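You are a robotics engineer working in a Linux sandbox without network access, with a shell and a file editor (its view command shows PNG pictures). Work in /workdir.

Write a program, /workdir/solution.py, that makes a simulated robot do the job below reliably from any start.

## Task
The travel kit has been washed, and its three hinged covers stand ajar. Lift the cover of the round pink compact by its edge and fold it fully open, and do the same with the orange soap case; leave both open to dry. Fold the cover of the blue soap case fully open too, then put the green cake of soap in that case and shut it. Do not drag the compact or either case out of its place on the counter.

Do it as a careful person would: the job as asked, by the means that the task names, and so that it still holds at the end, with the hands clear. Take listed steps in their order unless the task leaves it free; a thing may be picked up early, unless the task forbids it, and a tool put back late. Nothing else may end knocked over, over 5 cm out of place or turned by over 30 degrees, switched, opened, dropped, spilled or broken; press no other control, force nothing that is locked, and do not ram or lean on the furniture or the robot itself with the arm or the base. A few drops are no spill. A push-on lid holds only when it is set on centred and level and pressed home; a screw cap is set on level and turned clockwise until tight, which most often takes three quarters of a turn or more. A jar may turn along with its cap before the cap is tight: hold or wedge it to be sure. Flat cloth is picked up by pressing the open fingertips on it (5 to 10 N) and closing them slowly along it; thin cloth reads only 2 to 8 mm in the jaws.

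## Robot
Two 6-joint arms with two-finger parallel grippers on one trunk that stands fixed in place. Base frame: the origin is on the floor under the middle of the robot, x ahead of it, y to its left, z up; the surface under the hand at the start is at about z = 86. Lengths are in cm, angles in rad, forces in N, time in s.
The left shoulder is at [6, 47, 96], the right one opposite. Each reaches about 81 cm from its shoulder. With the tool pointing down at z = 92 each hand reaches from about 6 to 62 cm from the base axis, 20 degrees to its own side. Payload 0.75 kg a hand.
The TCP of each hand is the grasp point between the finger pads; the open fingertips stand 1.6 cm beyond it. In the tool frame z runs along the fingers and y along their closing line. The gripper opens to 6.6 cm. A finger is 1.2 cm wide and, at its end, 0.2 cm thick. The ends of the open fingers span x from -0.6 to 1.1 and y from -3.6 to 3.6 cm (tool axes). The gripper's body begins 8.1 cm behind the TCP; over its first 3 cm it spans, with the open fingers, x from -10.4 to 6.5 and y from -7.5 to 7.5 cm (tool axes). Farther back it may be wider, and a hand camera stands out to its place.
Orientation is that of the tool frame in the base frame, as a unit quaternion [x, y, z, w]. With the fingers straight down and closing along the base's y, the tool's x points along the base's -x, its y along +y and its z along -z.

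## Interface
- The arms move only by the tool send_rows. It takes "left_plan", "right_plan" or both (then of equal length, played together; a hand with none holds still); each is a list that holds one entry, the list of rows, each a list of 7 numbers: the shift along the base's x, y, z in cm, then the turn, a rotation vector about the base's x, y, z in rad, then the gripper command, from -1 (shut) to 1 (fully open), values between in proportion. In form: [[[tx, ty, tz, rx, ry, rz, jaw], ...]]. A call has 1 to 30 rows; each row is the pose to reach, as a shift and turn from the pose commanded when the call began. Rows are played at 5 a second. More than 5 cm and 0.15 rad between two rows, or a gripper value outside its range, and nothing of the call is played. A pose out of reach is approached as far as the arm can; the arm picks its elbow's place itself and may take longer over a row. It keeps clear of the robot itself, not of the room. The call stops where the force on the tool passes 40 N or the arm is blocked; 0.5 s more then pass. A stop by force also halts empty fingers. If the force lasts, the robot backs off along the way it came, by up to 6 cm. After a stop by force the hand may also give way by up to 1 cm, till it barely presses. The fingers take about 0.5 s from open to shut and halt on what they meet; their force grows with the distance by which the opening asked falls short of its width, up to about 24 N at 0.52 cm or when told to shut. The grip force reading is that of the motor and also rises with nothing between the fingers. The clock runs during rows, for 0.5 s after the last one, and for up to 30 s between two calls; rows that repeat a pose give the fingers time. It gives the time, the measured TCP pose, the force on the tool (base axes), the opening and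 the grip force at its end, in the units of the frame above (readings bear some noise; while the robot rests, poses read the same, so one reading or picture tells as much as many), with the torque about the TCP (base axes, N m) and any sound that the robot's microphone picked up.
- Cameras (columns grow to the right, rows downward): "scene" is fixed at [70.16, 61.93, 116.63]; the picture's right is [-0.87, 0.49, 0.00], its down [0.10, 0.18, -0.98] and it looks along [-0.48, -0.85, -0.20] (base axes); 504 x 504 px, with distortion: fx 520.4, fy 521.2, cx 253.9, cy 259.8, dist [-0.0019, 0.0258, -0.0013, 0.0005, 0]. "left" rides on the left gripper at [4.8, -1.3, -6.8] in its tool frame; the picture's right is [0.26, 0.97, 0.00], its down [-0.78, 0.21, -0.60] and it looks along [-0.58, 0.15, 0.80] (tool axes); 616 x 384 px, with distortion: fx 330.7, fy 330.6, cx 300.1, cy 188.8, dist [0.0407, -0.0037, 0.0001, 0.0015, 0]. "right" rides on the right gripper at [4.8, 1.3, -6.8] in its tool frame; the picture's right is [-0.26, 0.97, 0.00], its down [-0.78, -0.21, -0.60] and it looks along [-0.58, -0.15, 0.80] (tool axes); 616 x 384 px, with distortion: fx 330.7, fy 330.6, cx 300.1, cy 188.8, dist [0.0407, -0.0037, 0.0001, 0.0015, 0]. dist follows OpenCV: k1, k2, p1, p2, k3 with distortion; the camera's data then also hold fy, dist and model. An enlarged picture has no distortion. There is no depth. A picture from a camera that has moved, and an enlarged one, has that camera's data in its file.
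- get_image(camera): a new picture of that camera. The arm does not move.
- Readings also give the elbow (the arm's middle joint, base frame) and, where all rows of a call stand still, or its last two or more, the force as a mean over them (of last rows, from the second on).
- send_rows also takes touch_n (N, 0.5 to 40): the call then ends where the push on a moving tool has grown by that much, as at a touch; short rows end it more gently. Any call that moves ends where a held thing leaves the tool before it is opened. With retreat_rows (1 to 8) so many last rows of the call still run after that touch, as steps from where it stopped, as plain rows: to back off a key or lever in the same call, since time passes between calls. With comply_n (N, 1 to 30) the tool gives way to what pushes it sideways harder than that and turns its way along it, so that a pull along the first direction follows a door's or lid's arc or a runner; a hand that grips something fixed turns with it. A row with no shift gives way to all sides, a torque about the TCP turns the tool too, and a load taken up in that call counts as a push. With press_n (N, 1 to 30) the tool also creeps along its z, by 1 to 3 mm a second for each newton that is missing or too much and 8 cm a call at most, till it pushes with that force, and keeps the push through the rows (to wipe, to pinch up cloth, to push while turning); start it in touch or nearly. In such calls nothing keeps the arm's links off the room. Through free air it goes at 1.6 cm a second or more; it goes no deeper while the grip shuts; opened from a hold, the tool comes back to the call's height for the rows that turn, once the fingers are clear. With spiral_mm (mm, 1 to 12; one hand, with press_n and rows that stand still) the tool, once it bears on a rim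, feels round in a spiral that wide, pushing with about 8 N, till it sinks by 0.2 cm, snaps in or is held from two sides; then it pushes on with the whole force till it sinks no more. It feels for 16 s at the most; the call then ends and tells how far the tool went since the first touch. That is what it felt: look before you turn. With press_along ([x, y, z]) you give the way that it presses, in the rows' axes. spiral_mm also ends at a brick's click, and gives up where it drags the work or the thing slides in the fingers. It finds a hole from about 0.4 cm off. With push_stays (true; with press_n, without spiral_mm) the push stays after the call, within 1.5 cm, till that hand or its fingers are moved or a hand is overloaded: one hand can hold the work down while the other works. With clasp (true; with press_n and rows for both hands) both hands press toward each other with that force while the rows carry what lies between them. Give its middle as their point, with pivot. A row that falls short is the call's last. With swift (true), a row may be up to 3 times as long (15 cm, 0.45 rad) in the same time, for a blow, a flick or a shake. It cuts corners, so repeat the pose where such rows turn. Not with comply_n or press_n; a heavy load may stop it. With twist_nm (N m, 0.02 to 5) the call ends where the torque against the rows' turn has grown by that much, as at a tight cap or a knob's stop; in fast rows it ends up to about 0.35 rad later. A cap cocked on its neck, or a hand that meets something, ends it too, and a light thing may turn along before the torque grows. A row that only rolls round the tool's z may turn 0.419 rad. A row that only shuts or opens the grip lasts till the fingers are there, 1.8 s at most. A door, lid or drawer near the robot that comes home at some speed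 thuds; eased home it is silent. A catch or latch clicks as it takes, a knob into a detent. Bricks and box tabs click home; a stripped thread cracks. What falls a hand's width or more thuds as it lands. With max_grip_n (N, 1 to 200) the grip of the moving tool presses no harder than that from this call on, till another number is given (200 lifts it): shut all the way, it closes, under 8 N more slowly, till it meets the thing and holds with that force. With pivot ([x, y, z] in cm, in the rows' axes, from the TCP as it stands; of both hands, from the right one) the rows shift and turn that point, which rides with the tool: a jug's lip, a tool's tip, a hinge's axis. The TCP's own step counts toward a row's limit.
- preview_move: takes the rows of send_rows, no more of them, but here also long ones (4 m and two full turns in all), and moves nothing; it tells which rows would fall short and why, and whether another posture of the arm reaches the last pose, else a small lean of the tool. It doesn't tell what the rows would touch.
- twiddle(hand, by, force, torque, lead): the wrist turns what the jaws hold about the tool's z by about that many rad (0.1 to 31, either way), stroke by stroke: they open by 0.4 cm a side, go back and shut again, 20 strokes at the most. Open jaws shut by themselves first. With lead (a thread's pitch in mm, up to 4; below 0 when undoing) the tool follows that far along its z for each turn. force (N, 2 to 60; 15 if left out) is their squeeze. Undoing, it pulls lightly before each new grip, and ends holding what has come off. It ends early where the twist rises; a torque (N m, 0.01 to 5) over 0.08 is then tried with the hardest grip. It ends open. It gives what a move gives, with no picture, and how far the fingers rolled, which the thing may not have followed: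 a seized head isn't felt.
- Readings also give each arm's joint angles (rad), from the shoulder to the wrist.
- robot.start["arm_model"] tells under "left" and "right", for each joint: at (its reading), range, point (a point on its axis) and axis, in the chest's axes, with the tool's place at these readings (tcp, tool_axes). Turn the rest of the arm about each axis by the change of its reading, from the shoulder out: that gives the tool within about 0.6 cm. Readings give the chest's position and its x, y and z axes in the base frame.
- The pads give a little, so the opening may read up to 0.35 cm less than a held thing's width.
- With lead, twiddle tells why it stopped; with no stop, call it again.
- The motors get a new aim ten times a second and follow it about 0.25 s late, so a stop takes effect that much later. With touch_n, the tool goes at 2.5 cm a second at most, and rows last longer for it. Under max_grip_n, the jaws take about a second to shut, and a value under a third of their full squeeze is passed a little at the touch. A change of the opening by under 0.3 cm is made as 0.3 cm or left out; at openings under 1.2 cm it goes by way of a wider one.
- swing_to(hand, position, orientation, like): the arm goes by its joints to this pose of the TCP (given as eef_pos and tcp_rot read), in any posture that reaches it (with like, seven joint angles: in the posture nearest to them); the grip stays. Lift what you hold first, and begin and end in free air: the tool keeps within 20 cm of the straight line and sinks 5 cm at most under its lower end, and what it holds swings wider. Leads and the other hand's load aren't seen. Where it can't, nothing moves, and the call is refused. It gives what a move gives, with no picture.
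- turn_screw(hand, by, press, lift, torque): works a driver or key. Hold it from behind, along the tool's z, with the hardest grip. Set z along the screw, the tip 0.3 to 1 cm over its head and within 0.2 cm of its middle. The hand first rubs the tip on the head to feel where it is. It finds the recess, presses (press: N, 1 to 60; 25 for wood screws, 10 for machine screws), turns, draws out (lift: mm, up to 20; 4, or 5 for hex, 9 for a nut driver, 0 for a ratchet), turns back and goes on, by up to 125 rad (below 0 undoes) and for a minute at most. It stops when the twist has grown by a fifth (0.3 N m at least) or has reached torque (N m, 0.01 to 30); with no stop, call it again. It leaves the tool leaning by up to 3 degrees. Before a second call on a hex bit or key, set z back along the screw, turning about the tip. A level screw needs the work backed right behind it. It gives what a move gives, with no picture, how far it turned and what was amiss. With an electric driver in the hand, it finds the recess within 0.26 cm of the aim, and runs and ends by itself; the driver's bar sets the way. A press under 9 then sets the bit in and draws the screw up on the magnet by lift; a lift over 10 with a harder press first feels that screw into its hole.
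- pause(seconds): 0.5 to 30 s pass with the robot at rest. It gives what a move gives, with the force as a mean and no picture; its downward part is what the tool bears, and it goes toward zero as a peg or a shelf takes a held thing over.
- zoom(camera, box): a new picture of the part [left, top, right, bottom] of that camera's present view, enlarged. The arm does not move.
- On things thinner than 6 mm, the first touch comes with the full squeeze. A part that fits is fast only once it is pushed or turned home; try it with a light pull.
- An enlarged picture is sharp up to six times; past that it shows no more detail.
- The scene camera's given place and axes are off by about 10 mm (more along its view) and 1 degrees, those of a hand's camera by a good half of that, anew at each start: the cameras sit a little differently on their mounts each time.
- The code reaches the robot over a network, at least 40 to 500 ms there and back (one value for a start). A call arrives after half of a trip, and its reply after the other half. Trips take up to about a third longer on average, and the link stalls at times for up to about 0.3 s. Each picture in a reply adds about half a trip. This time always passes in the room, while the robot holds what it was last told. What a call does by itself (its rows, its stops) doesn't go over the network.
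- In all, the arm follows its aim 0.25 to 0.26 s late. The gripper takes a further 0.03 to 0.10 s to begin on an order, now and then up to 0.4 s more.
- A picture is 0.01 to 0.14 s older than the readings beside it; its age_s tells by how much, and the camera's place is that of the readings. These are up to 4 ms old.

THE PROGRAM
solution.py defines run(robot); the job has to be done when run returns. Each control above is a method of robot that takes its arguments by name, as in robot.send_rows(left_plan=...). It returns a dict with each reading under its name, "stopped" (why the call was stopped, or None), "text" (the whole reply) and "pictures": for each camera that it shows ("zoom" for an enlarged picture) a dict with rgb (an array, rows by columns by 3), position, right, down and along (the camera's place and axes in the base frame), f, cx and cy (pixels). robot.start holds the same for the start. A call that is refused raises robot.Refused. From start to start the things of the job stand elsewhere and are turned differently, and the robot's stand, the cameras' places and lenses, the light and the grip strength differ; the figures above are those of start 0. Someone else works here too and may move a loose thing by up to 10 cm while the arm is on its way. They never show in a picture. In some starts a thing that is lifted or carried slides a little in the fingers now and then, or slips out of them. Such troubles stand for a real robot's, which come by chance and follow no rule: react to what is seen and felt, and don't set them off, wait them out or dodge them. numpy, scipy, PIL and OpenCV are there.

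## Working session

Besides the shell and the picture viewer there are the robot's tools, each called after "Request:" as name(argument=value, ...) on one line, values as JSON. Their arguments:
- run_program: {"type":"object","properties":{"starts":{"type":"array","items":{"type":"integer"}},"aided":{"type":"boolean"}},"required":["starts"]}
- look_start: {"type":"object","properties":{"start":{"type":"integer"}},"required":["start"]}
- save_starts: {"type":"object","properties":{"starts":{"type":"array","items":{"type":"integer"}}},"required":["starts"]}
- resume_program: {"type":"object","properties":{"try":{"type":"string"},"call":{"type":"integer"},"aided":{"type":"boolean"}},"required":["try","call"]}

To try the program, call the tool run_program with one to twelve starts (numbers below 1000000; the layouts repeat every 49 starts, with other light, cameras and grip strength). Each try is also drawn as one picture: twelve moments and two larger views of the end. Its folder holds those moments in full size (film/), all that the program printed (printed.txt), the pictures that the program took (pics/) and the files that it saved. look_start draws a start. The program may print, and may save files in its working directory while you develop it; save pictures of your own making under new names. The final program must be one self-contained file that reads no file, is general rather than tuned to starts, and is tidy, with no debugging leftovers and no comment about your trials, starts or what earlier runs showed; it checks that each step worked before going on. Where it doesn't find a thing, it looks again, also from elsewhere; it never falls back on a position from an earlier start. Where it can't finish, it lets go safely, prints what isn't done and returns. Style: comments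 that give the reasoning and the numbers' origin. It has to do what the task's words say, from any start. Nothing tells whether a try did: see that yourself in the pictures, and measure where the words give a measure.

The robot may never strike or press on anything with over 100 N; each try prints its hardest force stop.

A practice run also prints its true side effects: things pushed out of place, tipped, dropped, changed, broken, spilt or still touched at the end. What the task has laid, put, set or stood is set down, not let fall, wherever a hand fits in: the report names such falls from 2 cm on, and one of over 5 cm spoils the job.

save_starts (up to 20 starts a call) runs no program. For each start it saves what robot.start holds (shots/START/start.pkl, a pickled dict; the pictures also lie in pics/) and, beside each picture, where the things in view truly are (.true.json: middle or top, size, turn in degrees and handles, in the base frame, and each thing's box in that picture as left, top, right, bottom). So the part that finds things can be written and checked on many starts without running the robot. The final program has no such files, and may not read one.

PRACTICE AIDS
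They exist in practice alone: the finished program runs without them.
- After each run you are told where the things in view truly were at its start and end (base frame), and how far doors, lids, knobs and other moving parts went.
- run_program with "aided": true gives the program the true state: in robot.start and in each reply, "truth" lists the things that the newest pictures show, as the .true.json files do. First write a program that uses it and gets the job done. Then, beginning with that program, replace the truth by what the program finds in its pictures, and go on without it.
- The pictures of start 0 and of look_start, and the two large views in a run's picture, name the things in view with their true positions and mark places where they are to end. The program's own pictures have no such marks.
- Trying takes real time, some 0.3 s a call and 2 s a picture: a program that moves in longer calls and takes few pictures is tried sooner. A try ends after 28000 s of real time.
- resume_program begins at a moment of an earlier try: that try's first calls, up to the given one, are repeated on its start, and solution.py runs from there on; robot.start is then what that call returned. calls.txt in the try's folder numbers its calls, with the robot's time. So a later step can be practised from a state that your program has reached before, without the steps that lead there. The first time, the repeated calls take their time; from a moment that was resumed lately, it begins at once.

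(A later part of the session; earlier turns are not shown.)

```bash
cd /workdir && sed -n 60,580p solution.py
```

```text
def shortfall(value, wanted):
    """A planning cost: 0 where a margin is as large as wanted, 1 where there is none."""
    return max(0.0, 1 - value / wanted) ** 2


# ---------------------------------------------------------------- arm and hand geometry
# Link lengths and joint ranges are those of robot.start["arm_model"]; the upper arm has a
# 6 cm crank at the elbow. Joints: waist, shoulder, elbow, forearm roll, wrist pitch, tool roll.

UPPER_ARM, FOREARM, WRIST_TO_TCP, CRANK = 30.594, 30.0, 19.97, np.arctan2(6, 30)
# The ranges are narrowed so that the arm is never quite stretched and the wrist never straight:
# the robot's own solver then has one posture to choose from.
JOINT_LOW = np.array([-2.9, -1.7, CRANK + 0.22, -2.95, 0.22, -2.95])
JOINT_HIGH = np.array([2.9, 1.17, 2.95, 2.95, 2.12, 2.95])


def shoulder(side):
    return np.array([6.0, -47.0 * SIDES[side], 96.0])


def forward(side, q):
    """Place and axes of the TCP at these joint angles."""
    s = SIDES[side]
    waist = about_z(s * q[0])
    forearm = waist @ about_y(q[1] + q[2])
    tool = forearm @ about_z(s * q[3]) @ about_y(q[4]) @ about_z(s * q[5])
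    elbow = shoulder(side) + UPPER_ARM * (waist @ about_y(q[1] + CRANK))[:, 2]
    return elbow + FOREARM * forearm[:, 2] + WRIST_TO_TCP * tool[:, 2], tool


def inverse(side, place, tool):
    """Joint angles for a TCP pose, elbow up. Out of reach, the elbow comes out below its range."""
    s = SIDES[side]
    wrist = place - WRIST_TO_TCP * tool[:, 2] - shoulder(side)
    heading = np.arctan2(wrist[1], wrist[0])
    cosine = (wrist @ wrist - UPPER_ARM ** 2 - FOREARM ** 2) / (2 * UPPER_ARM * FOREARM)
    bend = np.arccos(np.clip(cosine, -1, 1))
    lean = (np.arctan2(np.hypot(*wrist[:2]), wrist[2])
            - np.arctan2(FOREARM * np.sin(bend), UPPER_ARM + FOREARM * np.cos(bend)))
    m = (about_z(heading) @ about_y(lean + bend)).T @ tool
    return np.array([s * heading, lean - CRANK, bend + CRANK, s * np.arctan2(m[1, 2], m[0, 2]),
                     np.arccos(np.clip(m[2, 2], -1, 1)), s * np.arctan2(m[2, 1], -m[2, 0])])


def joint_margin(q):
    """How far (rad) these postures stay inside the joint ranges; below 0 they are unusable."""
    return min(np.min(q - JOINT_LOW), np.min(JOINT_HIGH - q))


def posture_cost(q):
    """The planning cost of these postures. With its elbow bent by under 0.65 rad, an arm reads
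    its joints' friction as up to 40 N, which sets off the force stop."""
    margin, bend = joint_margin(q), np.min(q[..., 2]) - CRANK
    return shortfall(margin, 0.25) + 30 * shortfall(bend, 0.85) + shortfall(bend, 1.3) if margin > 0 else np.inf


FULL_GAP, TIP = 6.6, 1.6  # widest opening; fingertips beyond the TCP


def finger_section(back):
    """A finger's cross-section `back` cm behind its tip, as measured in pictures of the hand:
    its two edges along the tool's x, and its inner and outer face beyond half the opening."""
    return (np.minimum(0.69 + 0.28 * back, 2.95), -np.minimum(0.3 + 0.36 * back, 2.8),
            0.02 + 0.095 * np.minimum(back, 4.6), np.minimum(0.15 + 0.47 * back, 2.65))


def finger_points(backs, across):
    high, low, inner, outer = finger_section(backs)
    return np.vstack([np.c_[low + (high - low) * share, face, TIP - backs]
                      for share in np.linspace(0, 1, across) for face in (inner, outer)])


def block_points(x0, x1, half_y, back0, back1):
    """Points on a block: close together on its edges, lest a thin cover pass between them."""
    spans = ((x0, x1), (-half_y, half_y), (TIP - back1, TIP - back0))

    def grid(*steps):
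        lines = [np.linspace(a, b, int((b - a) / step) + 2) for (a, b), step in zip(spans, steps)]
        return np.stack(np.meshgrid(*lines), -1).reshape(-1, 3)

    return np.unique(np.vstack([grid(*np.roll(steps, k)) for steps in ((0.6, 99, 99), (1.5, 1.5, 99)) for k in range(3)]), axis=0)


FINGER = finger_points(np.r_[np.arange(0, 5, 0.35), 5.5:9.5:1.0], 3)
# Behind the fingers: their rail, the motor and wrist, and a camera housing to either side.
HAND_BODY = np.vstack([block_points(-2, 2, 7.5, 9.4, 12), block_points(-3.7, 3.2, 3.5, 12, 23),
                       block_points(2, 6.5, 2.8, 9.4, 11.8), block_points(-11, -3.7, 2.3, 11.2, 15)])
FOREARM_END = np.array(list(product((-3, 3), (-3, 0, 3), range(-18, 1, 3))))  # along z up to the wrist


def both_fingers(points, gap):
    one = points + [0, gap / 2, 0]
    return [one, one * [1, -1, 1]]


def hand_points(gap):
    return np.vstack([*both_fingers(FINGER, gap), HAND_BODY])


def camera_mount(side):
    """The hand camera's nominal place and axes (right, down, along) in the tool frame."""
    s = SIDES[side]
    return (np.array([4.753, 1.263 * s, -6.82]),
            axes(np.array([-0.2561 * s, 0.9666, 0.0]), np.array([-0.7755, -0.2055 * s, -0.597])))


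# ---------------------------------------------------------------- the things
# A thing's frame has its origin under its middle on the counter, x toward the hinge (across the
# soap) and y along the hinge (along the soap). Sizes are measured from outlines in pictures.

def ring(half_x, half_y, radius, z):
    """A rectangle with round corners at height z."""
    angle = np.repeat(np.arange(4), 6) * np.pi / 2 + np.tile(np.linspace(0, np.pi / 2, 6), 4)
    corner = np.repeat([[1, 1], [-1, 1], [-1, -1], [1, -1]], 6, 0) * [half_x - radius, half_y - radius]
    return np.c_[corner + radius * np.c_[np.cos(angle), np.sin(angle)], np.full(24, z)]


def slab(half_x, half_y, radius, z0, z1, lower_edge=0.0, upper_edge=0.0):
    """Corner points of a rounded block; its lower and upper edges are rounded by the given radii."""
    rings = []
    for edge, z, inward in ((lower_edge, z0, 1), (upper_edge, z1, -1)):
        for angle in (0, np.pi / 4, np.pi / 2) if edge else (0,):
            inset = edge * (1 - np.sin(angle))
            rings.append(ring(half_x - inset, half_y - inset, max(radius - inset, 0.01),
                              z + inward * edge * (1 - np.cos(angle))))
    return np.vstack(rings)


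def disc(radius, z0, z1):
    angle = np.arange(32) * np.pi / 16
    return np.vstack([np.c_[radius * np.cos(angle), radius * np.sin(angle), np.full(32, z)] for z in (z0, z1)])


def pillow():
    def squarish(degrees, power):
        circle = np.c_[np.cos(degrees * DEG), np.sin(degrees * DEG)]
        return np.sign(circle) * np.abs(circle) ** (2 / power)

    outline = squarish(np.arange(0, 360, 15), 2.8) * [2.63, 4.03]
    return np.vstack([np.c_[outline * scale, np.full(24, 1.3 + 1.33 * height)]
                      for scale, height in squarish(np.arange(-75, 76, 25), 4.2)])


def box_distance(points, middle, half):
    beyond = np.abs(points - middle) - half
    return np.linalg.norm(np.maximum(beyond, 0), axis=-1) + np.minimum(beyond.max(-1), 0)


def slab_distance(points, middle, half, radius):
    """Signed distance from a block whose upright edges are rounded."""
    offset = points - middle
    aside = box_distance(offset[:, :2], 0, np.array(half[:2]) - radius)
    return box_distance(np.c_[np.maximum(aside, 0), offset[:, 2]], 0, (radius, half[2]))


class Case:
    """A soap case: an open box of 6.8 x 10 x 3.2 with 0.2 walls, and a cover with a tab."""
    hinge, least_open, full_open = np.array([3.4, 0, 3.3]), 0.0, 130 * DEG
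    base = slab(3.4, 5, 1.23, 0.13, 3.12, lower_edge=0.48)
    cover = [slab(3.4, 5, 1.21, 0, 1.12, 0.52, 0.52) - [3.35, 0, 0], slab(0.5, 1.21, 0.1, 0.12, 0.4) - [6.85, 0, 0]]

    @staticmethod
    def base_distance(points):
        return np.maximum(slab_distance(points, (0, 0, 1.6), (3.4, 5, 1.6), 1.2),
                          -slab_distance(points, (0, 0, 5.3), (3.2, 4.8, 5), 1.0))

    @staticmethod
    def cover_distance(points):
        return np.minimum(slab_distance(points, (-3.4, 0, 0.55), (3.4, 5, 0.55), 1.2),
                          box_distance(points, (-7.0, 0, 0.27), (0.45, 1.2, 0.2)))


class Compact:
    """The compact: two discs of 7 cm across, with powder in the lower one. It stands ajar, and is
    never taken to be shut, for its base alone has that outline too."""
    hinge, least_open, full_open = np.array([3.5, 0, 1.1]), 32 * DEG, 125 * DEG
    base = disc(3.48, 0.05, 1.0)
    cover = [disc(3.43, 0, 0.56) - [3.45, 0, 0]]
    powder = disc(2.79, 1.0, 1.02)

    @staticmethod
    def base_distance(points):
        return slab_distance(points, (0, 0, 0.5), (3.5, 3.5, 0.5), 3.5)

    @staticmethod
    def cover_distance(points):
        return slab_distance(points, (-3.5, 0, 0.3), (3.5, 3.5, 0.3), 3.5)


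class Soap:
    """The cake of soap: a pillow of 5.2 x 8 x 2.6."""
    hinge, least_open, full_open = np.zeros(3), 0.0, 0.0
    base, cover = pillow(), []

    @staticmethod
    def base_distance(points):
        return box_distance(points, (0, 0, 1.3), (1.8, 3.2, 0.5)) - 0.8


def from_cover(shape, points, angle):
    """Signed distance of points in a thing's frame from its cover at this angle."""
    return shape.cover_distance((points - shape.hinge) @ about_y(angle))


class Colour(NamedTuple):
    """Hue (degrees), its width and the least saturation, from pictures under many lights."""
    hue: float
    width: float
    saturation: float


PINK, BEIGE, ORANGE = Colour(338, 22, 0.05), Colour(28, 14, 0.10), Colour(27, 16, 0.20)
BLUE, GREEN = Colour(221, 16, 0.20), Colour(142, 19, 0.10)


class Thing:
    """A thing of the job. Its pose is (x, y, heading of its frame, angle of its cover)."""

    def __init__(self, name, shape, colour):
        self.name, self.shape, self.colour = name, shape, colour
        self.pose = None

    def frame(self, pose=None):
        x, y, heading, _ = self.pose if pose is None else pose
        return np.array([x, y, COUNTER]), about_z(heading)

    @contextmanager
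    def supposed_at(self, pose):
        """Suppose the thing to have another pose, for planning ahead."""
        self.pose, known = pose, self.pose
        yield
        self.pose = known

    def supposed_open(self, angle):
        return self.supposed_at(np.r_[self.pose[:3], angle])

    def solids(self, angle):
        """The convex parts in the thing's frame, the base first."""
        return [self.shape.base] + [part @ about_y(angle).T + self.shape.hinge for part in self.shape.cover]

    def placed(self, poses):
        """Tool poses (place, axes, ...) in the thing's frame, taken to the base frame."""
        origin, heading = self.frame()
        return [(origin + heading @ place, heading @ tool, *rest) for place, tool, *rest in poses]

    def distance(self, points):
        """Signed distance of points in the base frame from the thing."""
        origin, heading = self.frame()
        local = (points - origin) @ heading
        distance = self.shape.base_distance(local)
        if self.shape.cover:
            distance = np.minimum(distance, from_cover(self.shape, local, self.pose[3]))
        return distance


# ---------------------------------------------------------------- pictures
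# Things are measured by fitting their outline to the edge of their colour.

def inside(polygon, pixels, margin):
    """Which pixels lie in a convex polygon (in cv2.convexHull's order) or within a margin of it."""
    edge = np.roll(polygon, -1, 0) - polygon
    normal = np.c_[edge[:, 1], -edge[:, 0]] / (np.linalg.norm(edge, axis=1)[:, None] + 1e-9)
    return (pixels @ normal.T - (polygon * normal).sum(1)).max(1) < margin


def along_normals(image, pixels, normals, steps):
    where = pixels[:, None] + steps[None, :, None] * normals[:, None]
    return map_coordinates(image, [where[..., 1], where[..., 0]], order=1, mode="nearest")


def box_sums(profiles, width):
    """Means of the `width` samples up to, and of those after, each sample of the profiles' middle."""
    total = np.cumsum(profiles, 1)
    return ((total[:, width:-width] - total[:, :-2 * width]) / width,
            (total[:, 2 * width:] - total[:, width:-width]) / width)


def peak(values, index):
    """Offset of the peaks at `index` in each row, from a parabola through their neighbours."""
    rows, index = np.arange(len(values)), np.clip(index, 1, values.shape[1] - 2)
    before, top, after = values[rows, index - 1], values[rows, index], values[rows, index + 1]
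    return np.clip(0.5 * (before - after) / np.minimum(before - 2 * top + after, -1e-6), -1, 1)


def robust_step(slopes, offsets, scale, information, start):
    """The change of the parameters that best moves an outline by `offsets` pixels, under a prior
    centred on zero. Offsets far over `scale` count little. Also gives the outline's information."""
    step = np.zeros(len(start))
    for _ in range(6):
        # Neighbouring samples err alike, so each counts as if it were four times as uncertain.
        weights = 1 / (1 + ((offsets - slopes @ step) / scale) ** 2) / (2 * scale) ** 2
        gained = slopes.T @ (slopes * weights[:, None])
        step = np.linalg.solve(gained + information, slopes.T @ (weights * offsets) - information @ start)
    return step, gained


class View:
    """A picture of a hand camera. `place` and `axes` are set to the best known camera pose."""

    def __init__(self, picture, side, gap):
        self.side, self.gap = side, gap
        self.focal = np.array([picture["f"], picture.get("fy", picture["f"])])
        self.centre = np.array([picture["cx"], picture["cy"]])
        self.distortion = picture.get("dist", np.zeros(5))
        place, mount = camera_mount(side)
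        tool = axes(np.array(picture["right"]), np.array(picture["down"])) @ mount.T
        self.joints = inverse(side, np.array(picture["position"]) - tool @ place, tool)
        self.place, self.axes = place, mount

        # The counter is grey, so the nearly grey pixels give the colour cast.
        image = cv2.GaussianBlur(picture["rgb"].astype(np.float32), (0, 0), 0.7)
        some = image[::4, ::4].reshape(-1, 3)
        top = some.max(1)
        grey = some[(top > 50) & (top < 235) & (top - some.min(1) < 0.3 * top)]
        if len(grey) > 100:
            image /= np.median(grey / grey.mean(1, keepdims=True), axis=0).astype(np.float32)
        self.channels = red, green, blue = cv2.split(image)
        a, b = red - (green + blue) / 2, 0.866 * (green - blue)
        self.value = image.max(2)
        self.hue = np.degrees(np.arctan2(b, a))
        self.saturation = np.hypot(a, b) / (self.value + 12)  # the 12 keeps dark noise colourless
        self.glare = ((picture["rgb"].max(2) > 245) & (self.saturation < 0.1)).astype(np.float32)
        self.free = np.ones(self.value.shape, np.uint8)
        self.strengths = {}

    def strength(self, colour):
        """How strongly each pixel has this colour."""
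        if colour not in self.strengths:
            off = np.abs((self.hue - colour.hue + 180) % 360 - 180)
            self.strengths[colour] = self.saturation * np.clip((colour.width + 12 - off) / 12, 0, 1)
        return self.strengths[colour]

    def mask(self, colour):
        return ((self.strength(colour) > colour.saturation) & (self.free > 0)).astype(np.uint8)

    def pixels(self, points):
        local = (points - self.place) @ self.axes
        flat = local[:, :2] / np.maximum(local[:, 2:], 0.3)
        r2 = np.minimum((flat ** 2).sum(1, keepdims=True), 2.5)
        k1, k2, p1, p2, _ = self.distortion
        skew = 2 * flat[:, :1] * flat[:, 1:] * [p1, p2] + (r2 + 2 * flat ** 2) * [p2, p1]
        return (flat * (1 + k1 * r2 + k2 * r2 ** 2) + skew) * self.focal + self.centre

    def ground(self, pixel, height):
        """The point at this height that a pixel shows, or None above the horizon."""
        ray = self.axes @ np.r_[(pixel - self.centre) / self.focal, 1]
        return self.place + ray * (height - self.place[2]) / ray[2] if ray[2] < -0.15 else None

    def hull(self, solid):
        return cv2.convexHull(self.pixels(solid).astype(np.float32))[:, 0]

    def region(self, solid):
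        """Which pixels a convex solid covers."""
        return cv2.fillConvexPoly(np.zeros_like(self.free), np.round(self.hull(solid)).astype(np.int32), 1) > 0

    def hide(self, solids):
        """Mark what lies behind these convex solids as unseen."""
        for solid in solids:
            polygon = np.round(self.hull(solid)).astype(np.int32)
            cv2.fillConvexPoly(self.free, polygon, 0)
            cv2.polylines(self.free, [polygon], True, 0, 9)

    def sees(self, pixels):
        size = np.array(self.free.shape[::-1])
        column, row = np.clip(np.round(pixels), 0, size - 1).astype(int).T
        return ((pixels > 4) & (pixels < size - 5)).all(1) & (self.free[row, column] > 0)

    def outline(self, solids):
        """Points every 4 pixels on the joint outline of convex solids, with outward normals in
        the picture and the number of their solid."""
        corners = [self.pixels(solid) for solid in solids]
        hulls = [cv2.convexHull(c.astype(np.float32), returnPoints=False)[:, 0] for c in corners]
        found = []
        for k, (solid, corner, first) in enumerate(zip(solids, corners, hulls)):
            second = np.roll(first, -1)
            edge = corner[second] - corner[first]
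            length = np.linalg.norm(edge, axis=1) + 1e-9
            run = np.r_[0, np.cumsum(length)]
            at = np.linspace(0, run[-1], int(np.clip(run[-1] / 4, 4, 500)), endpoint=False) + 1e-6
            i = np.searchsorted(run, at) - 1
            share = ((at - run[i]) / length[i])[:, None]
            points = solid[first[i]] * (1 - share) + solid[second[i]] * share
            keep = np.ones(len(at), bool)
            for other in set(range(len(solids))) - {k}:
                keep &= ~inside(corners[other][hulls[other]], self.pixels(points), 2.5)
            found.append(np.c_[points, edge[i, 1] / length[i], -edge[i, 0] / length[i], np.full(len(at), k)][keep])
        found = np.vstack(found)
        return found[:, :3], found[:, 3:5], found[:, 5]

    def slopes(self, points, normals, motions):
        """Pixels that outline points move along their normals, for a unit of each motion."""
        now = self.pixels(points)
        return np.array([((self.pixels(points + 1e-4 * m) - now) * normals).sum(1) / 1e-4 for m in motions]).T

    def colour_edges(self, colour, pixels, normals, reach):
        """Where along the normals a colour ends, and whether it does so at all."""
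        steps = np.arange(-reach - 3, reach + 3.1, 0.5)
        inner, outer = box_sums(along_normals(self.strength(colour), pixels, normals, steps), 5)
        drop = (inner - outer) / (inner + colour.saturation) * (inner > colour.saturation) * (outer < 0.7 * inner)
        drop *= 1 - 0.3 * (steps[5:-5] / (reach + 1)) ** 2  # of two edges, rather the nearer
        # Hue is blurred more than brightness: the steepest change nearby is the exact edge.
        rgb = np.stack([along_normals(channel, pixels, normals, steps) for channel in self.channels], -1)
        steep = np.linalg.norm(np.gradient(rgb, axis=1), axis=2)
        best = (steep * (np.abs(np.arange(len(steps)) - drop.argmax(1)[:, None] - 5.5) <= 3)).argmax(1)
        return steps[best] + 0.5 * peak(steep, best), drop.max(1) > 0.2


def rigid_motions(points, origin):
    return [*np.eye(3), *[np.cross(axis, points - origin) for axis in np.eye(3)]]


class Fit:
    """A thing's outline fitted to a view. `change` is how the thing appears moved from the frame
    (origin, heading) and cover angle that were expected: shift, turn vector, cover angle."""

    def __init__(self, view, thing, origin, heading, angle, spread):
        self.change, self.gained = np.zeros(7), np.zeros((7, 7))
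        self.quality = self.seen = self.length = 0.0
        prior, per_cm = np.linalg.inv(spread), view.focal[0] / np.linalg.norm(origin - view.place)
        for reach in (*np.geomspace(2 * per_cm, 3, 6).round(), 3):  # edges are sought up to 2 cm away
            place, frame = origin + self.change[:3], turn(self.change[3:6]) @ heading
            self.solids = [solid @ frame.T + place for solid in thing.solids(angle + self.change[6])]
            outlines = [(thing.colour, *view.outline(self.solids))]
            if thing.shape is Compact:  # glare can turn its rim white, but not the powder
                powder = view.outline([Compact.powder @ frame.T + place, self.solids[1]])
                outlines.append((BEIGE, *[column[powder[2] == 0] for column in powder]))
            edges = [(points, normals, part, *view.colour_edges(colour, view.pixels(points), normals, reach))
                     for colour, points, normals, part in outlines]
            points, normals, part, offsets, found = map(np.concatenate, zip(*edges))
            visible = view.sees(view.pixels(points))
            if visible.sum() < 20:
                self.quality = 0.0
                return
            found &= visible
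            swing = np.cross(frame[:, 1], points - place - frame @ thing.shape.hinge) * (part > 0)[:, None]
            slopes = view.slopes(points, normals, rigid_motions(points, place) + [swing])
            step, self.gained = robust_step(slopes[found], offsets[found], reach / 5, prior, self.change)
            self.change += step
            # Quality: the share of the visible outline that lies on an edge, to a pixel or 0.6 mm.
            # Where glare turns the base white, no edge is expected, on half of the outline at most.
            misses = (offsets - slopes @ step)[found] / max(1, 0.06 * per_cm)
            white = along_normals(view.glare, view.pixels(points), normals, np.array([-3]))[:, 0] > 0.5
            expected = max(np.sum(visible & (found | ~white | (part > 0))), visible.sum() / 2)
            self.quality = np.exp(-0.5 * misses ** 2).sum() / expected
            self.seen, self.length = visible.mean(), 4 * expected / per_cm


def guess_poses(view, thing, angles):
    """Likely poses of a thing in a view: for each patch of its colour, those headings and cover
    angles whose outline has that colour just inside it and not just outside."""
    mask = view.mask(thing.colour)
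    _, _, stats, _ = cv2.connectedComponentsWithStats(cv2.morphologyEx(mask, cv2.MORPH_CLOSE, np.ones((5, 5))))
    guesses = []
    for left, top, width, height, area in sorted(stats[1:].tolist(), key=lambda s: -s[4])[:5]:
        middle = np.array([left + width / 2, top + height / 2])
        spot = view.ground(middle, COUNTER + 2.5)
        if spot is None:
            continue
        per_cm = view.focal[0] / max((spot - view.place) @ view.axes[:, 2], 5)
        if not 8 < area / per_cm ** 2 < 220:  # cm2: from the compact's rim to an open case
            continue
        # A window of 24 cm round the patch, at 4 pixels a cm.
        scale = 4 / per_cm
        warp = np.c_[np.eye(2) * scale, 48 - middle * scale]
        window = cv2.warpAffine(cv2.GaussianBlur(mask.astype(np.float32), (0, 0), 0.4 / scale), warp, (96, 96))
        ranked = []
        for heading in np.arange(0, 360 if thing.shape.cover else 180, 15) * DEG:
            for angle in angles:
                hulls = [view.hull(solid @ about_z(heading).T + [*spot[:2], COUNTER]) * scale
                         for solid in thing.solids(angle)[:2]]
                corner = (np.vstack(hulls).min(0) + np.vstack(hulls).max(0)) / 2 - 36
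                shape = np.zeros((72, 72), np.float32)
                for hull in hulls:
                    cv2.fillConvexPoly(shape, np.round((hull - corner) * 8).astype(np.int32), 1, shift=3)
                band = shape - cv2.blur(shape, (7, 7))
                _, match, _, at = cv2.minMaxLoc(cv2.matchTemplate(window, band, cv2.TM_CCORR))
                shift = (np.array(at) - warp[:, 2] - corner) / scale
                moved = view.ground(middle + shift, COUNTER + 2.5)
                if moved is not None:
                    ranked.append((match / np.linalg.norm(band), np.r_[moved[:2], heading, angle]))
        chosen = []
        for _, pose in sorted(ranked, key=lambda r: -r[0]):
            if len(chosen) < 5 and all(np.abs(wrap(pose[2:] - other[2:])).max() > 25 * DEG for other in chosen):
                chosen.append(pose)
        guesses += chosen
    return guesses


# The last 4 cm of a finger as the hand camera sees it: tip and back corners in the tool frame.
FINGER_END = np.array([[x, y, z] for z, xs, ys in ((1.6, (0.69, -0.3), (0.02, 0.17)), (-2.4, (1.5, -1.72), (0.4, 1.9)))
                       for x in xs for y in ys])


def fit_fingers(view, spread):
    """The camera's error on its mount (shift, turn vector), from the dark fingers' outline.
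    Also gives its information and the share of the outline that fits."""
    light = np.clip(view.value / np.median(view.value[:200, 230:390]), 0, 0.8)
    place, mount = camera_mount(view.side)
    error, prior = np.zeros(6), np.linalg.inv(spread)
    for reach in (50, 40, 25, 15, 8, 5, 3, 3):
        view.place, view.axes = place + error[:3], turn(error[3:]) @ mount
        points, normals, _ = view.outline(both_fingers(FINGER_END, view.gap))
        keep = (points[:, 2] > -1.3) & view.sees(view.pixels(points))
        if keep.sum() < 20:
            return error, None, 0.0
        points, normals = points[keep], normals[keep]
        width = int(max(3, 0.6 * reach))
        steps = np.arange(-reach - width / 2, reach + width / 2 + 0.1, 0.5)
        inner, outer = box_sums(along_normals(light, view.pixels(points), normals, steps), width)
        best, found = (outer - inner).argmax(1), (outer - inner).max(1) > 0.06
        offsets = steps[best + width] + 0.25 + 0.5 * peak(outer - inner, best)
        slopes = -view.slopes(points, normals, rigid_motions(points, view.place))
        step, gained = robust_step(slopes[found], offsets[found], reach / 5, prior, error)
        error += step
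    return error, gained, np.mean(found & (np.abs(offsets) < 1))


# ---------------------------------------------------------------- what is known
# The hands are not where their readings say. One Kalman filter therefore estimates, from all
```

```bash
cd /workdir && sed -n 580,1080p solution.py
```

```text
# The hands are not where their readings say. One Kalman filter therefore estimates, from all
# pictures, the things' poses together with each arm's errors: six joint offsets, the shift (3)
# and tilt (2) of its foot, and the shift (3) and turn (3) of its camera on the mount.

ARM_SPREAD = np.r_[np.array([0.8, 1, 1, 2.5, 2.5, 2.5]) * DEG, [0.4] * 3, [0.5 * DEG] * 2, [0.6] * 3, [0.5 * DEG] * 3]
# What that model leaves unexplained in one picture: shift, turn, cover angle.
VIEW_NOISE = np.diag(np.r_[[0.08] * 3, [0.4 * DEG] * 3, 0.7 * DEG] ** 2)
NEW_SPREAD = np.array([2.0, 2.0, 15 * DEG, 15 * DEG])  # of a pose that was only guessed
POSE_PARTS = [0, 1, 5, 6]  # where a pose's four numbers stand among those of a Fit
FAIR_FIT, GOOD_FIT = 0.52, 0.66  # right fits mostly reach 0.7; a base that fits without its cover, up to 0.6

# The counter is bare round the kit and in front of it. Clutter begins this far behind and beside
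# the kit's outer things, and is this tall: a jug and cups on the right, spools on the left.
TALL_CLUTTER = 14.5
CLUTTER = [("compact", (3.5, -18), TALL_CLUTTER), ("compact", (16, -5.5), 6), ("orange", (5, 18), 6)]
# A row of machines stands along the wall. Their low feet begin 6 cm before it, and a lever rises
# from HEADROOM to overhang the counter by 12.5 cm.
BACK_ROW, HEADROOM = 73.0, 24.0
TRUNK_RADIUS = 6.0


class World:
    def __init__(self):
        self.compact, self.soap = Thing("the pink compact", Compact, PINK), Thing("the soap", Soap, GREEN)
        self.orange, self.blue = Thing("the orange case", Case, ORANGE), Thing("the blue case", Case, BLUE)
        self.things = [self.compact, self.orange, self.blue, self.soap]
        self.state = np.zeros(50)
        self.spread = np.diag(np.r_[ARM_SPREAD, ARM_SPREAD, np.tile(NEW_SPREAD, 4)] ** 2)
        self.slot = {"left": slice(0, 17), "right": slice(17, 34)}
        self.slot.update({thing: slice(34 + 4 * k, 38 + 4 * k) for k, thing in enumerate(self.things)})

    def tool_pose(self, side, q, errors=None):
        """The true pose of the TCP at these joint readings."""
        errors = self.state[self.slot[side]] if errors is None else errors
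        place, tool = forward(side, q + errors[:6])
        tilt = turn([*errors[9:11], 0])
        return tilt @ (place - shoulder(side)) + shoulder(side) + errors[6:9], tilt @ tool

    def joints(self, side, place, tool):
        """The joint readings at which the TCP truly has this pose."""
        errors = self.state[self.slot[side]]
        tilt = turn([*errors[9:11], 0])
        place = (place - shoulder(side) - errors[6:9]) @ tilt + shoulder(side)
        return inverse(side, place, tilt.T @ tool) - errors[:6]

    def clearance(self, points, but=()):
        """The least distance of these points from the things (but those named), and that from the
        parts of the counter that hold clutter. Glass and dark levers do not show well in pictures,
        so the hand stays out of those parts altogether."""
        x, height = points[:, 0], points[:, 2] - COUNTER
        if any(thing.pose is None for thing in self.things):
            return np.full(2, height.min() - TALL_CLUTTER)
        distances = []
        for neighbour, (back, aside), tall in CLUTTER:
            corner = getattr(self, neighbour).pose[:2] + [back, aside]
            middle = (corner[0] + 50, corner[1] + np.sign(aside) * 50, COUNTER)
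            distances.append(slab_distance(points, middle, (50, 50, tall), 5))
        distances += [np.maximum(BACK_ROW - 6 - x, height - 4.5), BACK_ROW - x,
                      np.maximum(BACK_ROW - 12.5 - x, (HEADROOM - height - 0.55 * (x - BACK_ROW)) * 0.88),
                      np.hypot(x, points[:, 1]) - TRUNK_RADIUS]
        return np.array([min(thing.distance(points).min() for thing in self.things if thing not in but), np.min(distances)])

    def free_angle(self, thing):
        """How far a cover can open and still leave the blue case's cover room to swing."""
        origin, heading = self.blue.frame()
        sweep = np.vstack([part for angle in np.linspace(0, Case.full_open, 27) for part in self.blue.solids(angle)[1:]])
        sweep = np.vstack([sweep, between(sweep, parts=4)]) @ heading.T + origin
        origin, heading = thing.frame()
        for angle in np.arange(thing.shape.full_open, 90 * DEG, -5 * DEG):
            # A stroke that ends short of the hinge's stop ends less exactly, and needs more room.
            if from_cover(thing.shape, (sweep - origin) @ heading, angle).min() > (0.4 if angle == thing.shape.full_open else 1.1):
                break
        return angle

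    def camera_pose(self, side, q, errors=None):
        errors = self.state[self.slot[side]] if errors is None else errors
        place, tool = self.tool_pose(side, q, errors)
        offset, mount = camera_mount(side)
        return place + tool @ (offset + errors[11:14]), tool @ turn(errors[14:]) @ mount

    def set_camera(self, view):
        """Give a view its best known camera pose, and mask its fingers."""
        view.place, view.axes = self.camera_pose(view.side, view.joints)
        place, tool = self.tool_pose(view.side, view.joints)
        view.free[:] = 1
        view.hide([finger @ tool.T + place for finger in both_fingers(finger_points(np.array([0, 6.0]), 2), view.gap)])

    def update(self, effect, noise, change, gained):
        """Take in a fit that had `effect @ spread @ effect.T + noise` as its prior."""
        prior = np.linalg.inv(effect @ self.spread @ effect.T + noise)
        gain = self.spread @ effect.T @ prior
        self.state += gain @ change
        self.spread -= gain @ (np.linalg.inv(prior) - np.linalg.inv(prior + gained)) @ gain.T
        for thing in self.things:
            if thing.pose is not None:
                thing.pose = self.state[self.slot[thing]].copy()

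    def learn_mount(self, view):
        """Calibrate a camera on its fingers, before any thing was measured with it."""
        effect = np.eye(len(self.state))[self.slot[view.side]][11:]
        noise = np.diag(np.r_[[0.05] * 3, [0.2 * DEG] * 3] ** 2)
        error, gained, quality = fit_fingers(view, effect @ self.spread @ effect.T + noise)
        if quality > 0.7:
            self.update(effect, noise, error - effect @ self.state, gained)
        return quality > 0.7

    def reset(self, thing, pose, spread=NEW_SPREAD):
        """Forget all about a thing but this rough pose."""
        slot = self.slot[thing]
        thing.pose = self.state[slot] = np.array(pose, float)
        self.spread[slot, :] = self.spread[:, slot] = 0
        self.spread[slot, slot] = np.diag(spread ** 2)

    def loosen(self, thing, spread):
        """Allow for a thing having moved by about this much."""
        self.spread[self.slot[thing], self.slot[thing]] += np.diag(spread ** 2)

    def arm_effect(self, view, origin):
        """How each of the arm's errors makes a thing at `origin` appear shifted and turned."""
        effect = np.zeros((7, len(self.state)))
        slot = self.slot[view.side]
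        for k, nudge in enumerate(np.eye(17) * 1e-4):
            place, frame = self.camera_pose(view.side, view.joints, self.state[slot] + nudge)
            back = view.axes @ frame.T
            effect[:6, slot.start + k] = np.r_[back @ (origin - place) + view.place - origin, turn_vector(back)] / 1e-4
        return effect

    def track(self, view, thing, least_quality=FAIR_FIT, least_seen=0.5):
        """Refine a thing's pose if the view shows it where it was believed to be."""
        origin, heading = thing.frame()
        effect = self.arm_effect(view, origin)
        effect[POSE_PARTS, self.slot[thing]] = np.eye(4)
        spread = effect @ self.spread @ effect.T + VIEW_NOISE
        fit = Fit(view, thing, origin, heading, thing.pose[3], spread)
        # 30 is far out for a chi-square of seven numbers: the thing has moved, or this is not it.
        if fit.quality < least_quality or fit.seen < least_seen or fit.change @ np.linalg.solve(spread, fit.change) > 30:
            return None
        self.update(effect, VIEW_NOISE, fit.change, fit.gained)
        self.set_camera(view)
        return fit

    def fit_free(self, view, thing, pose, spread):
        """Fit a thing near a supposed pose without learning from it. Gives the fit and the pose."""
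        origin, heading = thing.frame(pose)
        effect = self.arm_effect(view, origin)
        own = np.zeros((7, 4))
        own[POSE_PARTS, range(4)] = spread
        whole = effect @ self.spread @ effect.T + VIEW_NOISE + own @ own.T
        fit = Fit(view, thing, origin, heading, pose[3], whole)
        scaled = np.linalg.solve(whole, fit.change)
        pose = pose + spread * (own.T @ scaled)
        if fit.change @ scaled > 30 or not thing.shape.least_open - 8 * DEG < pose[3] < thing.shape.full_open + 8 * DEG:
            fit.quality = 0.0
        return fit, pose

    def candidates(self, view, thing, anywhere):
        """Fits of a thing with their poses: near its last place, and anywhere in the view if asked."""
        angles = np.arange(thing.shape.least_open, thing.shape.full_open + 0.1, 16 * DEG)
        guesses = [np.r_[thing.pose[:3], angle] for angle in angles] if thing.pose is not None else []
        guesses += guess_poses(view, thing, angles) if anywhere else []
        found = [self.fit_free(view, thing, pose, NEW_SPREAD) for pose in guesses]
        return [(fit, pose) for fit, pose in found if fit.seen > 0.5 and pose[0] < BACK_ROW - 7]

    def find(self, views, thing):
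        """Search views for a thing. Each candidate is tried in all of them. One view alone can
        mistake which way a cover faces, or take clutter of a like colour for the thing, so it is
        only searched near the thing's last place, and has to fit well. So has the soap, for on its
        edge it has much the same outline."""
        for view in views:
            self.set_camera(view)
        found = sorted((c for view in views for c in self.candidates(view, thing, len(views) > 1)),
                       key=lambda c: -c[0].quality)
        tried = []
        for fit, pose in found:
            if fit.quality < FAIR_FIT or len(tried) == 8:
                break
            if any(np.all(np.abs(np.r_[pose[:2] - other[:2], wrap(pose[2:] - other[2:])]) < NEW_SPREAD)
                   for *_, other in tried):
                continue
            fits = [self.fit_free(view, thing, pose, NEW_SPREAD / 2)[0] for view in views]
            tried.append((sum(f.length * f.seen * (f.quality - 0.45) for f in fits if f.seen > 0.5), fit.quality, pose))
        score, quality, pose = max(tried, key=lambda t: t[0], default=(0, 0, None))
        if score <= 0 or (quality < GOOD_FIT and (len(views) == 1 or thing is self.soap)):
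            return False
        self.reset(thing, pose)
        tracked = False
        for view in views:
            self.set_camera(view)
            tracked |= self.track(view, thing) is not None
        return tracked

    def soap_in_case(self, view):
        """Whether the soap lies down in the blue case: seen from above, it then fills a third to a half
        of the case's mouth, and none of it shows over the rim."""
        origin, heading = self.blue.frame()
        green = view.mask(GREEN)
        mouth, wider = [view.region(solid @ heading.T + origin) for solid in (ring(3.6, 5.2, 1.4, 3.2), slab(4.4, 6, 2, 3.2, 5))]
        return green[mouth].sum() > 0.15 * mouth.sum() > 3 * green[wider & ~mouth].sum()

    def green_patch(self, views):
        """For soap that does not lie flat: roughly where it is and the way across it, from the view
        that shows most green round its last place. Gives None if none shows a fair part of it."""
        near = disc(12, 3, 3) + self.soap.frame()[0]
        patches = [(np.argwhere(view.mask(GREEN) & view.region(near))[::9, ::-1], view) for view in views]
        patch, view = max(patches, key=lambda entry: len(entry[0]), default=([], None))
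        if len(patch) < 60:  # the whole soap covers 2000 to 4000 pixels
            return None
        points = np.array([view.ground(pixel, COUNTER + 3) for pixel in patch])
        return points.mean(0), np.r_[np.linalg.eigh(np.cov(points[:, :2].T))[1][:, 0], 0]


# ---------------------------------------------------------------- moving an arm

SAFE_ROOM = 3.0  # clearance wanted on the way; the hand's place is known to about half a centimetre
STRETCHED = CRANK + 0.8  # an elbow angle under which friction alone can read as 40 N
STOP_SAG = np.array([0, 0.6, 0.55, 0, 0, 0]) * DEG  # how far the joints sink below their command after a stop
COMPLIANCE = np.repeat([0.115, 0.27], 3) * DEG / 100  # of the joints, in rad for each N cm, from force readings


class Blocked(Exception):
    """A move was refused, or stopped before its end."""


def joint_lag(q):
    """Where friction and weight leave each joint (rad off its command) after it has moved
    backward (first row) and forward (second row). Fitted to readings; it grows with the lever (cm)."""
    forearm = FOREARM * np.sin(q[1] + q[2])
    hand = forward("right", np.r_[0, q[1:]])[1][0, 2]
    reach, lever = UPPER_ARM * np.sin(q[1] + CRANK) + forearm + 4 * hand, forearm + 6 * hand
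    return np.array([[0.15, 0.056 * reach, 0.03 * lever - 0.1, 0.1, 0.11 + 0.29 * hand, 0.1],
                     [-0.2, 0.008 * reach, 0.012 * lever - 0.48, -0.1, -0.14, -0.2]]) * DEG


def between(postures, step=0.1, parts=None):
    """Postures along the way through these: at most `step` rad apart, or so many for each leg."""
    return np.vstack([np.linspace(a, b, (parts or int(np.abs(b - a).max() / step) + 1) + 1)[1:]
                      for a, b in zip(postures, postures[1:])])


class Arm:
    """Moves one arm along paths of joint readings, commanding ahead by each joint's lag."""

    def __init__(self, robot, world, side):
        self.robot, self.world, self.side = robot, world, side
        self.clicked = False  # whether a catch was heard
        self.read(robot.start)
        self.opening = FULL_GAP  # as commanded
        self.command = self.aim = self.q
        self.forwards = np.zeros(6, int)  # the way that each joint last moved
        self.extra_lag = np.zeros((2, 6))
        self.in_step = False  # whether self.command is what the robot holds
        # High in front of the own shoulder, out of the other arm's way.
        self.parked = inverse(side, shoulder(side) + [22, 0, 19], about_y(np.pi))

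    def read(self, reply):
        self.reply = reply
        self.clicked |= "heard: click" in reply.get("text", "")
        self.q = np.delete(reply[self.side + "_joint angles"], 2)  # the third reading is a dummy
        self.gap = reply[self.side + "_finger_gap"]

    def call(self, control, **arguments):
        try:
            self.read(getattr(self.robot, control)(**arguments))
        except self.robot.Refused as refusal:
            self.aim = self.q
            raise Blocked(refusal) from refusal

    def pose(self, q=None):
        return self.world.tool_pose(self.side, self.q if q is None else q)

    def joints(self, place, tool):
        return self.world.joints(self.side, place, tool)

    def leaning(self, place, tool, force):
        """The joint aims at which the hand, borne at this pose, presses down with this force."""
        q = self.joints(place, tool)
        levers = np.array([self.pose(q + nudge)[0][2] - place[2] for nudge in np.eye(6) * 1e-4]) / 1e-4
        return q - COMPLIANCE * levers * force

    def room(self, postures, opening=FULL_GAP, but=()):
        """The least clearances of the hand and forearm: from the things, from clutter and from the
        counter. The fingers are let 2 cm nearer to the counter than the hand's body."""
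        points, lowest = [], np.inf
        for q in postures:
            place, tool = self.pose(q)
            forearm = about_z(SIDES[self.side] * q[0]) @ about_y(q[1] + q[2])
            points += [hand_points(opening) @ tool.T + place, FOREARM_END @ forearm.T + place - WRIST_TO_TCP * tool[:, 2]]
            lowest = min(lowest, points[-2][-len(HAND_BODY):, 2].min(), points[-2][:, 2].min() + 2)
        return np.r_[self.world.clearance(np.vstack(points), but), lowest - COUNTER - 0.5]

    def send(self, steps, **options):
        """Play (joint command, opening) steps. The robot takes rows relative to its last command."""
        stops = 0
        while steps:
            commands = [self.command] + [q for q, _ in steps]
            steps = [(q, opening) for last, (goal, opening) in zip(commands, steps)
                     for q in np.linspace(last, goal, self.rows_between(last, goal, 4.5) + 1)[1:]]
            place, tool = forward(self.side, self.command)
            rows = []
            for q, opening in steps[:18]:  # 18 rows turn the tool by well under half a turn
                to_place, to_tool = forward(self.side, q)
                rows.append([*(to_place - place), *turn_vector(to_tool @ tool.T), 2 * opening / FULL_GAP - 1])
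            self.call("send_rows", **{self.side + "_plan": [np.array(rows).tolist()]}, **options)
            if not self.reply["stopped"]:
                (self.command, self.opening), steps = steps[len(rows) - 1], steps[len(rows):]
                continue
            self.command, self.in_step, stops = self.q - STOP_SAG, False, stops + 1
            row = re.search(r"row (\d+).*passed its limit", self.reply["stopped"])
            if not row or self.q[2] > STRETCHED or stops > 6:
                self.aim = self.q
                raise Blocked(self.reply["stopped"])
            steps = steps[int(row[1]) - 1:]  # only friction: the move goes on

    def rows_between(self, q0, q1, pace):
        """Rows needed at `pace` cm a row; a row may turn the tool by 0.15 rad at most."""
        place0, tool0 = forward(self.side, q0)
        place1, tool1 = forward(self.side, q0 + (q1 - q0) / 100)
        return max(1, int(np.ceil(max(100 * np.linalg.norm(place1 - place0) / pace, np.abs(q1 - q0).max() / 0.15,
                                      100 * np.linalg.norm(turn_vector(tool1 @ tool0.T)) / 0.11))))

    def follow(self, path, pace=3.0, hold=1, touching=False, openings=None, **options):
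        """Go through these postures. If openings are given, the fingers take each before its move."""
        steps, opening = [(self.command, self.opening)], self.opening
        for k, goal in enumerate(path):
            if openings and openings[k] != opening:
                opening = openings[k]
                steps.append((steps[-1][0], opening))
            count = max(self.rows_between(self.aim, goal, pace), self.rows_between(goal, self.aim, pace))
            self.forwards = np.where(np.abs(goal - self.aim) > 0.03 * DEG, goal > self.aim, self.forwards).astype(int)
            steps += [(aim - (joint_lag(aim) + self.extra_lag)[self.forwards, range(6)], opening)
                      for aim in np.linspace(self.aim, goal, count + 1)[1:]]
            self.aim = goal
        self.send(steps[1:] + steps[-1:] * hold, **options)
        if not touching:  # each move ends about 1 mm off by chance, so the lag is learnt slowly
            self.extra_lag[self.forwards, range(6)] += 0.15 * np.clip(self.q - self.aim, -0.4 * DEG, 0.4 * DEG)

    def line(self, place, tool, pace=1.5, **options):
        """Move the TCP straight to a pose."""
        start, start_tool = self.pose(self.aim)
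        swing = turn_vector(tool @ start_tool.T)
        count = int(max(np.linalg.norm(place - start) / 1.5, np.linalg.norm(swing) / 0.1)) + 1
        path = [self.joints(start + share * (place - start), turn(share * swing) @ start_tool)
                for share in np.arange(1, count + 1) / count]
        if joint_margin(np.array(path)) < -0.12:
            raise Blocked("a straight move leaves the arm's reach")
        self.follow(path, pace=pace, **options)

    def settle(self, tolerance=0.25):
        """Correct what is left between the aim and the readings."""
        goal = self.aim
        for _ in range(2):
            if np.linalg.norm(forward(self.side, self.q)[0] - forward(self.side, goal)[0]) < tolerance:
                break
            self.aim = self.q
            self.follow([goal])

    def set_opening(self, opening, **options):
        if opening != self.opening or options:
            self.send([(self.command, opening)] * 3, **options)

    def withdraw(self, opening):
        """Let go of whatever the fingers hold or bear on, and back off along them."""
        self.set_opening(opening, max_grip_n=200)
        place, tool = self.pose(self.aim)
        self.follow([self.joints(place - step * tool[:, 2] + 0.2 * UP, tool) for step in (1.5, 3, 4.5)], pace=1.5)

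    def get_in_step(self):
        """Only a swing gives the robot an absolute command; a short one upward is harmless."""
        q = np.clip(self.q - [0, 0.05, 0, 0, 0, 0], JOINT_LOW - 0.1, JOINT_HIGH + 0.05)
        place, tool = forward(self.side, q)
        self.call("swing_to", hand=self.side, position=place.tolist(), like=np.insert(q, 2, 0).tolist(),
                  orientation=Rotation.from_matrix(tool).as_quat().tolist())
        self.command, self.aim, self.in_step = q, self.q, not self.reply["stopped"]

    def retreats(self, q):
        """Postures ever farther back from this one: along the fingers and up, then with the shoulder
        and elbow drawn in."""
        place, tool = self.pose(q)
        for back, up in ((0, 0), (3, 0), (3, 3), (0, 5)):
            near = self.joints(place - back * tool[:, 2] + up * UP, tool)
            yield near if joint_margin(near) > 0 and np.abs(near - q).max() < 0.8 else q
        for share, lift in ((0.3, 0), (0.3, 0.2), (0.6, 0), (0.6, 0.3), (1, 0), (1, 0.3)):
            yield q + (share * (self.parked - q) - [0, lift, 0, 0, 0, 0]) * [0, 1, 1, 0, 0, 0]

    def route(self, start, goal, opening):
        """The shortest of some ways between two postures that has as much room as its ends, or else
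        the one with most room. Room from the things counts most, for theirs is measured exactly."""
        wanted = np.clip(self.room([start, goal], opening) - 0.2, 0.2, SAFE_ROOM)
        routes = []
        for corners in zip(self.retreats(start), self.retreats(goal)):
            route = [start, *corners, goal] if routes else [start, goal]
            lacking = np.maximum(wanted - self.room(between(route, 0.04), opening), 0)
            routes.append(([3, 1, 1] @ (lacking / np.maximum(wanted, 1)) ** 2, route))
            if not lacking.any():
                break
        return min(routes, key=lambda entry: entry[0])[1]

    def travel(self, goal, pace=3.0):
        if not self.in_step:
            self.get_in_step()
        self.follow(between(self.route(self.aim, goal, self.opening), 0.4), pace=pace, hold=2)

    def look(self):
        picture = self.robot.get_image(camera=self.side)["pictures"][self.side]
        view = View(picture, self.side, FULL_GAP if self.opening == FULL_GAP else self.gap)
        self.world.set_camera(view)
        return view

    def viewpoint(self, target, distance, tool, up=0.08):
        """The posture for seeing `target` between the open fingers, `up` rad over the picture's middle."""
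        offset, mount = camera_mount(self.side)
        return self.joints(target - tool @ (offset + distance * unit(mount @ [0, -up, 1])), tool)

    def overhead(self, target, distance, swing=0.0):
        """A posture for seeing a spot from above, from the shoulder's side turned by `swing`."""
        heading = np.arctan2(*(target - shoulder(self.side))[1::-1]) + swing
        for lean in np.array([-8, 0, 8, 16, 24, 32]) * DEG:
            q = self.viewpoint(target, distance, about_z(heading) @ about_y(np.pi - lean))
            if joint_margin(q) > 0 and q[2] > STRETCHED - 0.1 and min(self.room([q])) > 1:
                return q
        return None

    def views_of(self, spots):
        """Pictures from above of those (place, distance, swing) that the arm can get to see."""
        views = []
        for spot in spots:
            q = self.overhead(*spot)
            if q is not None:
                self.travel(q)
                self.set_opening(FULL_GAP)
                views.append(self.look())
        return views

    def lookout(self, thing, near, opening):
        """A posture for a close picture of a thing, with its cost. Best is one that differs little
        from the posture `near`, so that the arm errs alike in both, and from where the hand has a
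        free way to it with this opening."""
        tool, target = self.pose(near)[1], thing.frame()[0] + 3.5 * UP
        upright = unit(np.cross(tool[:, 2], -UP) + 1e-6 * tool[:, 1])
        there = np.minimum(self.room([near], opening), SAFE_ROOM)
        found = [(1.0, self.overhead(target, 27))]
        for distance, steeper in product((21, 25, 30), (0, 0.3, 0.6, 0.9, -0.3)):
            q = self.viewpoint(target, distance, turn(steeper * upright) @ tool, up=0.17)
            # Seen from under 35 degrees, a thing stands before clutter that may be of its colour.
            steep = unit(self.world.camera_pose(self.side, q)[0] - target)[2] > np.sin(35 * DEG)
            if steep and joint_margin(q) > 0 and np.abs(q - near).max() < 1.5 and q[2] > STRETCHED - 0.15:
                room = np.minimum(self.room([q]), self.room(between([q, near], 0.06), opening))
                if min(room - np.minimum(there, 1.5)) > -0.3:
                    found.append((shortfall(min(room - there) + SAFE_ROOM, SAFE_ROOM) + 0.02 * len(found), q))
                if min(room - there) > -0.2:
                    break
        return min((f for f in found if f[1] is not None), key=lambda f: f[0], default=(np.inf, None))

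    def park(self):
        self.travel(self.parked)


# ---------------------------------------------------------------- choosing a stroke
# A stroke is a list of poses (place, tool axes, opening, cover angle) in a thing's frame. The first and
# the last are clear of the thing.

APPROACH = 4.0  # the fingers go in and out along their own axis by this far
LEAST_ROOM = -0.45  # the hand's shape and the clutter's parts of the counter are drawn generously


def backed_off(pose, distance=APPROACH):
    place, tool, *rest = pose
    return (place - distance * tool[:, 2], tool, *rest)


def weigh(arms, thing, choices):
    """Of these (cost, stroke) choices, the one that an arm can do with most reach and room to spare.
    Gives its whole cost, and the plan: that arm, a lookout for measuring the thing, and the stroke."""
    ranked = []
    for (own_cost, poses), arm in product(choices, arms):
        postures = np.array([arm.joints(place, tool) for place, tool, _, _ in thing.placed(poses)])
        jerk = np.abs(np.diff(postures[1:-1], axis=0)).max()  # large where the wrist is nearly straight
        if jerk < 0.8:
            ranked.append((own_cost + posture_cost(postures) + 0.2 * jerk, arm, postures, poses))
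    least, best = np.inf, None
    for cost, arm, postures, poses in sorted(ranked, key=lambda choice: choice[0]):
        if cost >= least:
            break
        room = np.min([arm.room([postures[k]], poses[k][2], [thing]) for k in (0, 1, -1, -2, *range(2, len(poses) - 2, 2))], 0)
        # An open case tips over at a touch on its cover, so room from the things counts most.
        cost += 3 * shortfall(min(room), SAFE_ROOM) + 20 * shortfall(room[0], 1.2)
        if min(room) > LEAST_ROOM and cost < least:
            extra, lookout = arm.lookout(thing, postures[0], poses[0][2])
            if cost + extra < least:
                least, best = cost + extra, (arm, lookout, poses)
    return least, best


def best_plan(arms, thing, choices):
    _, best = weigh(arms, thing, choices)
    if best is None:
        raise GiveUp(f"no hand can get at {thing.name}")
    return best


# ---------------------------------------------------------------- opening a cover
```

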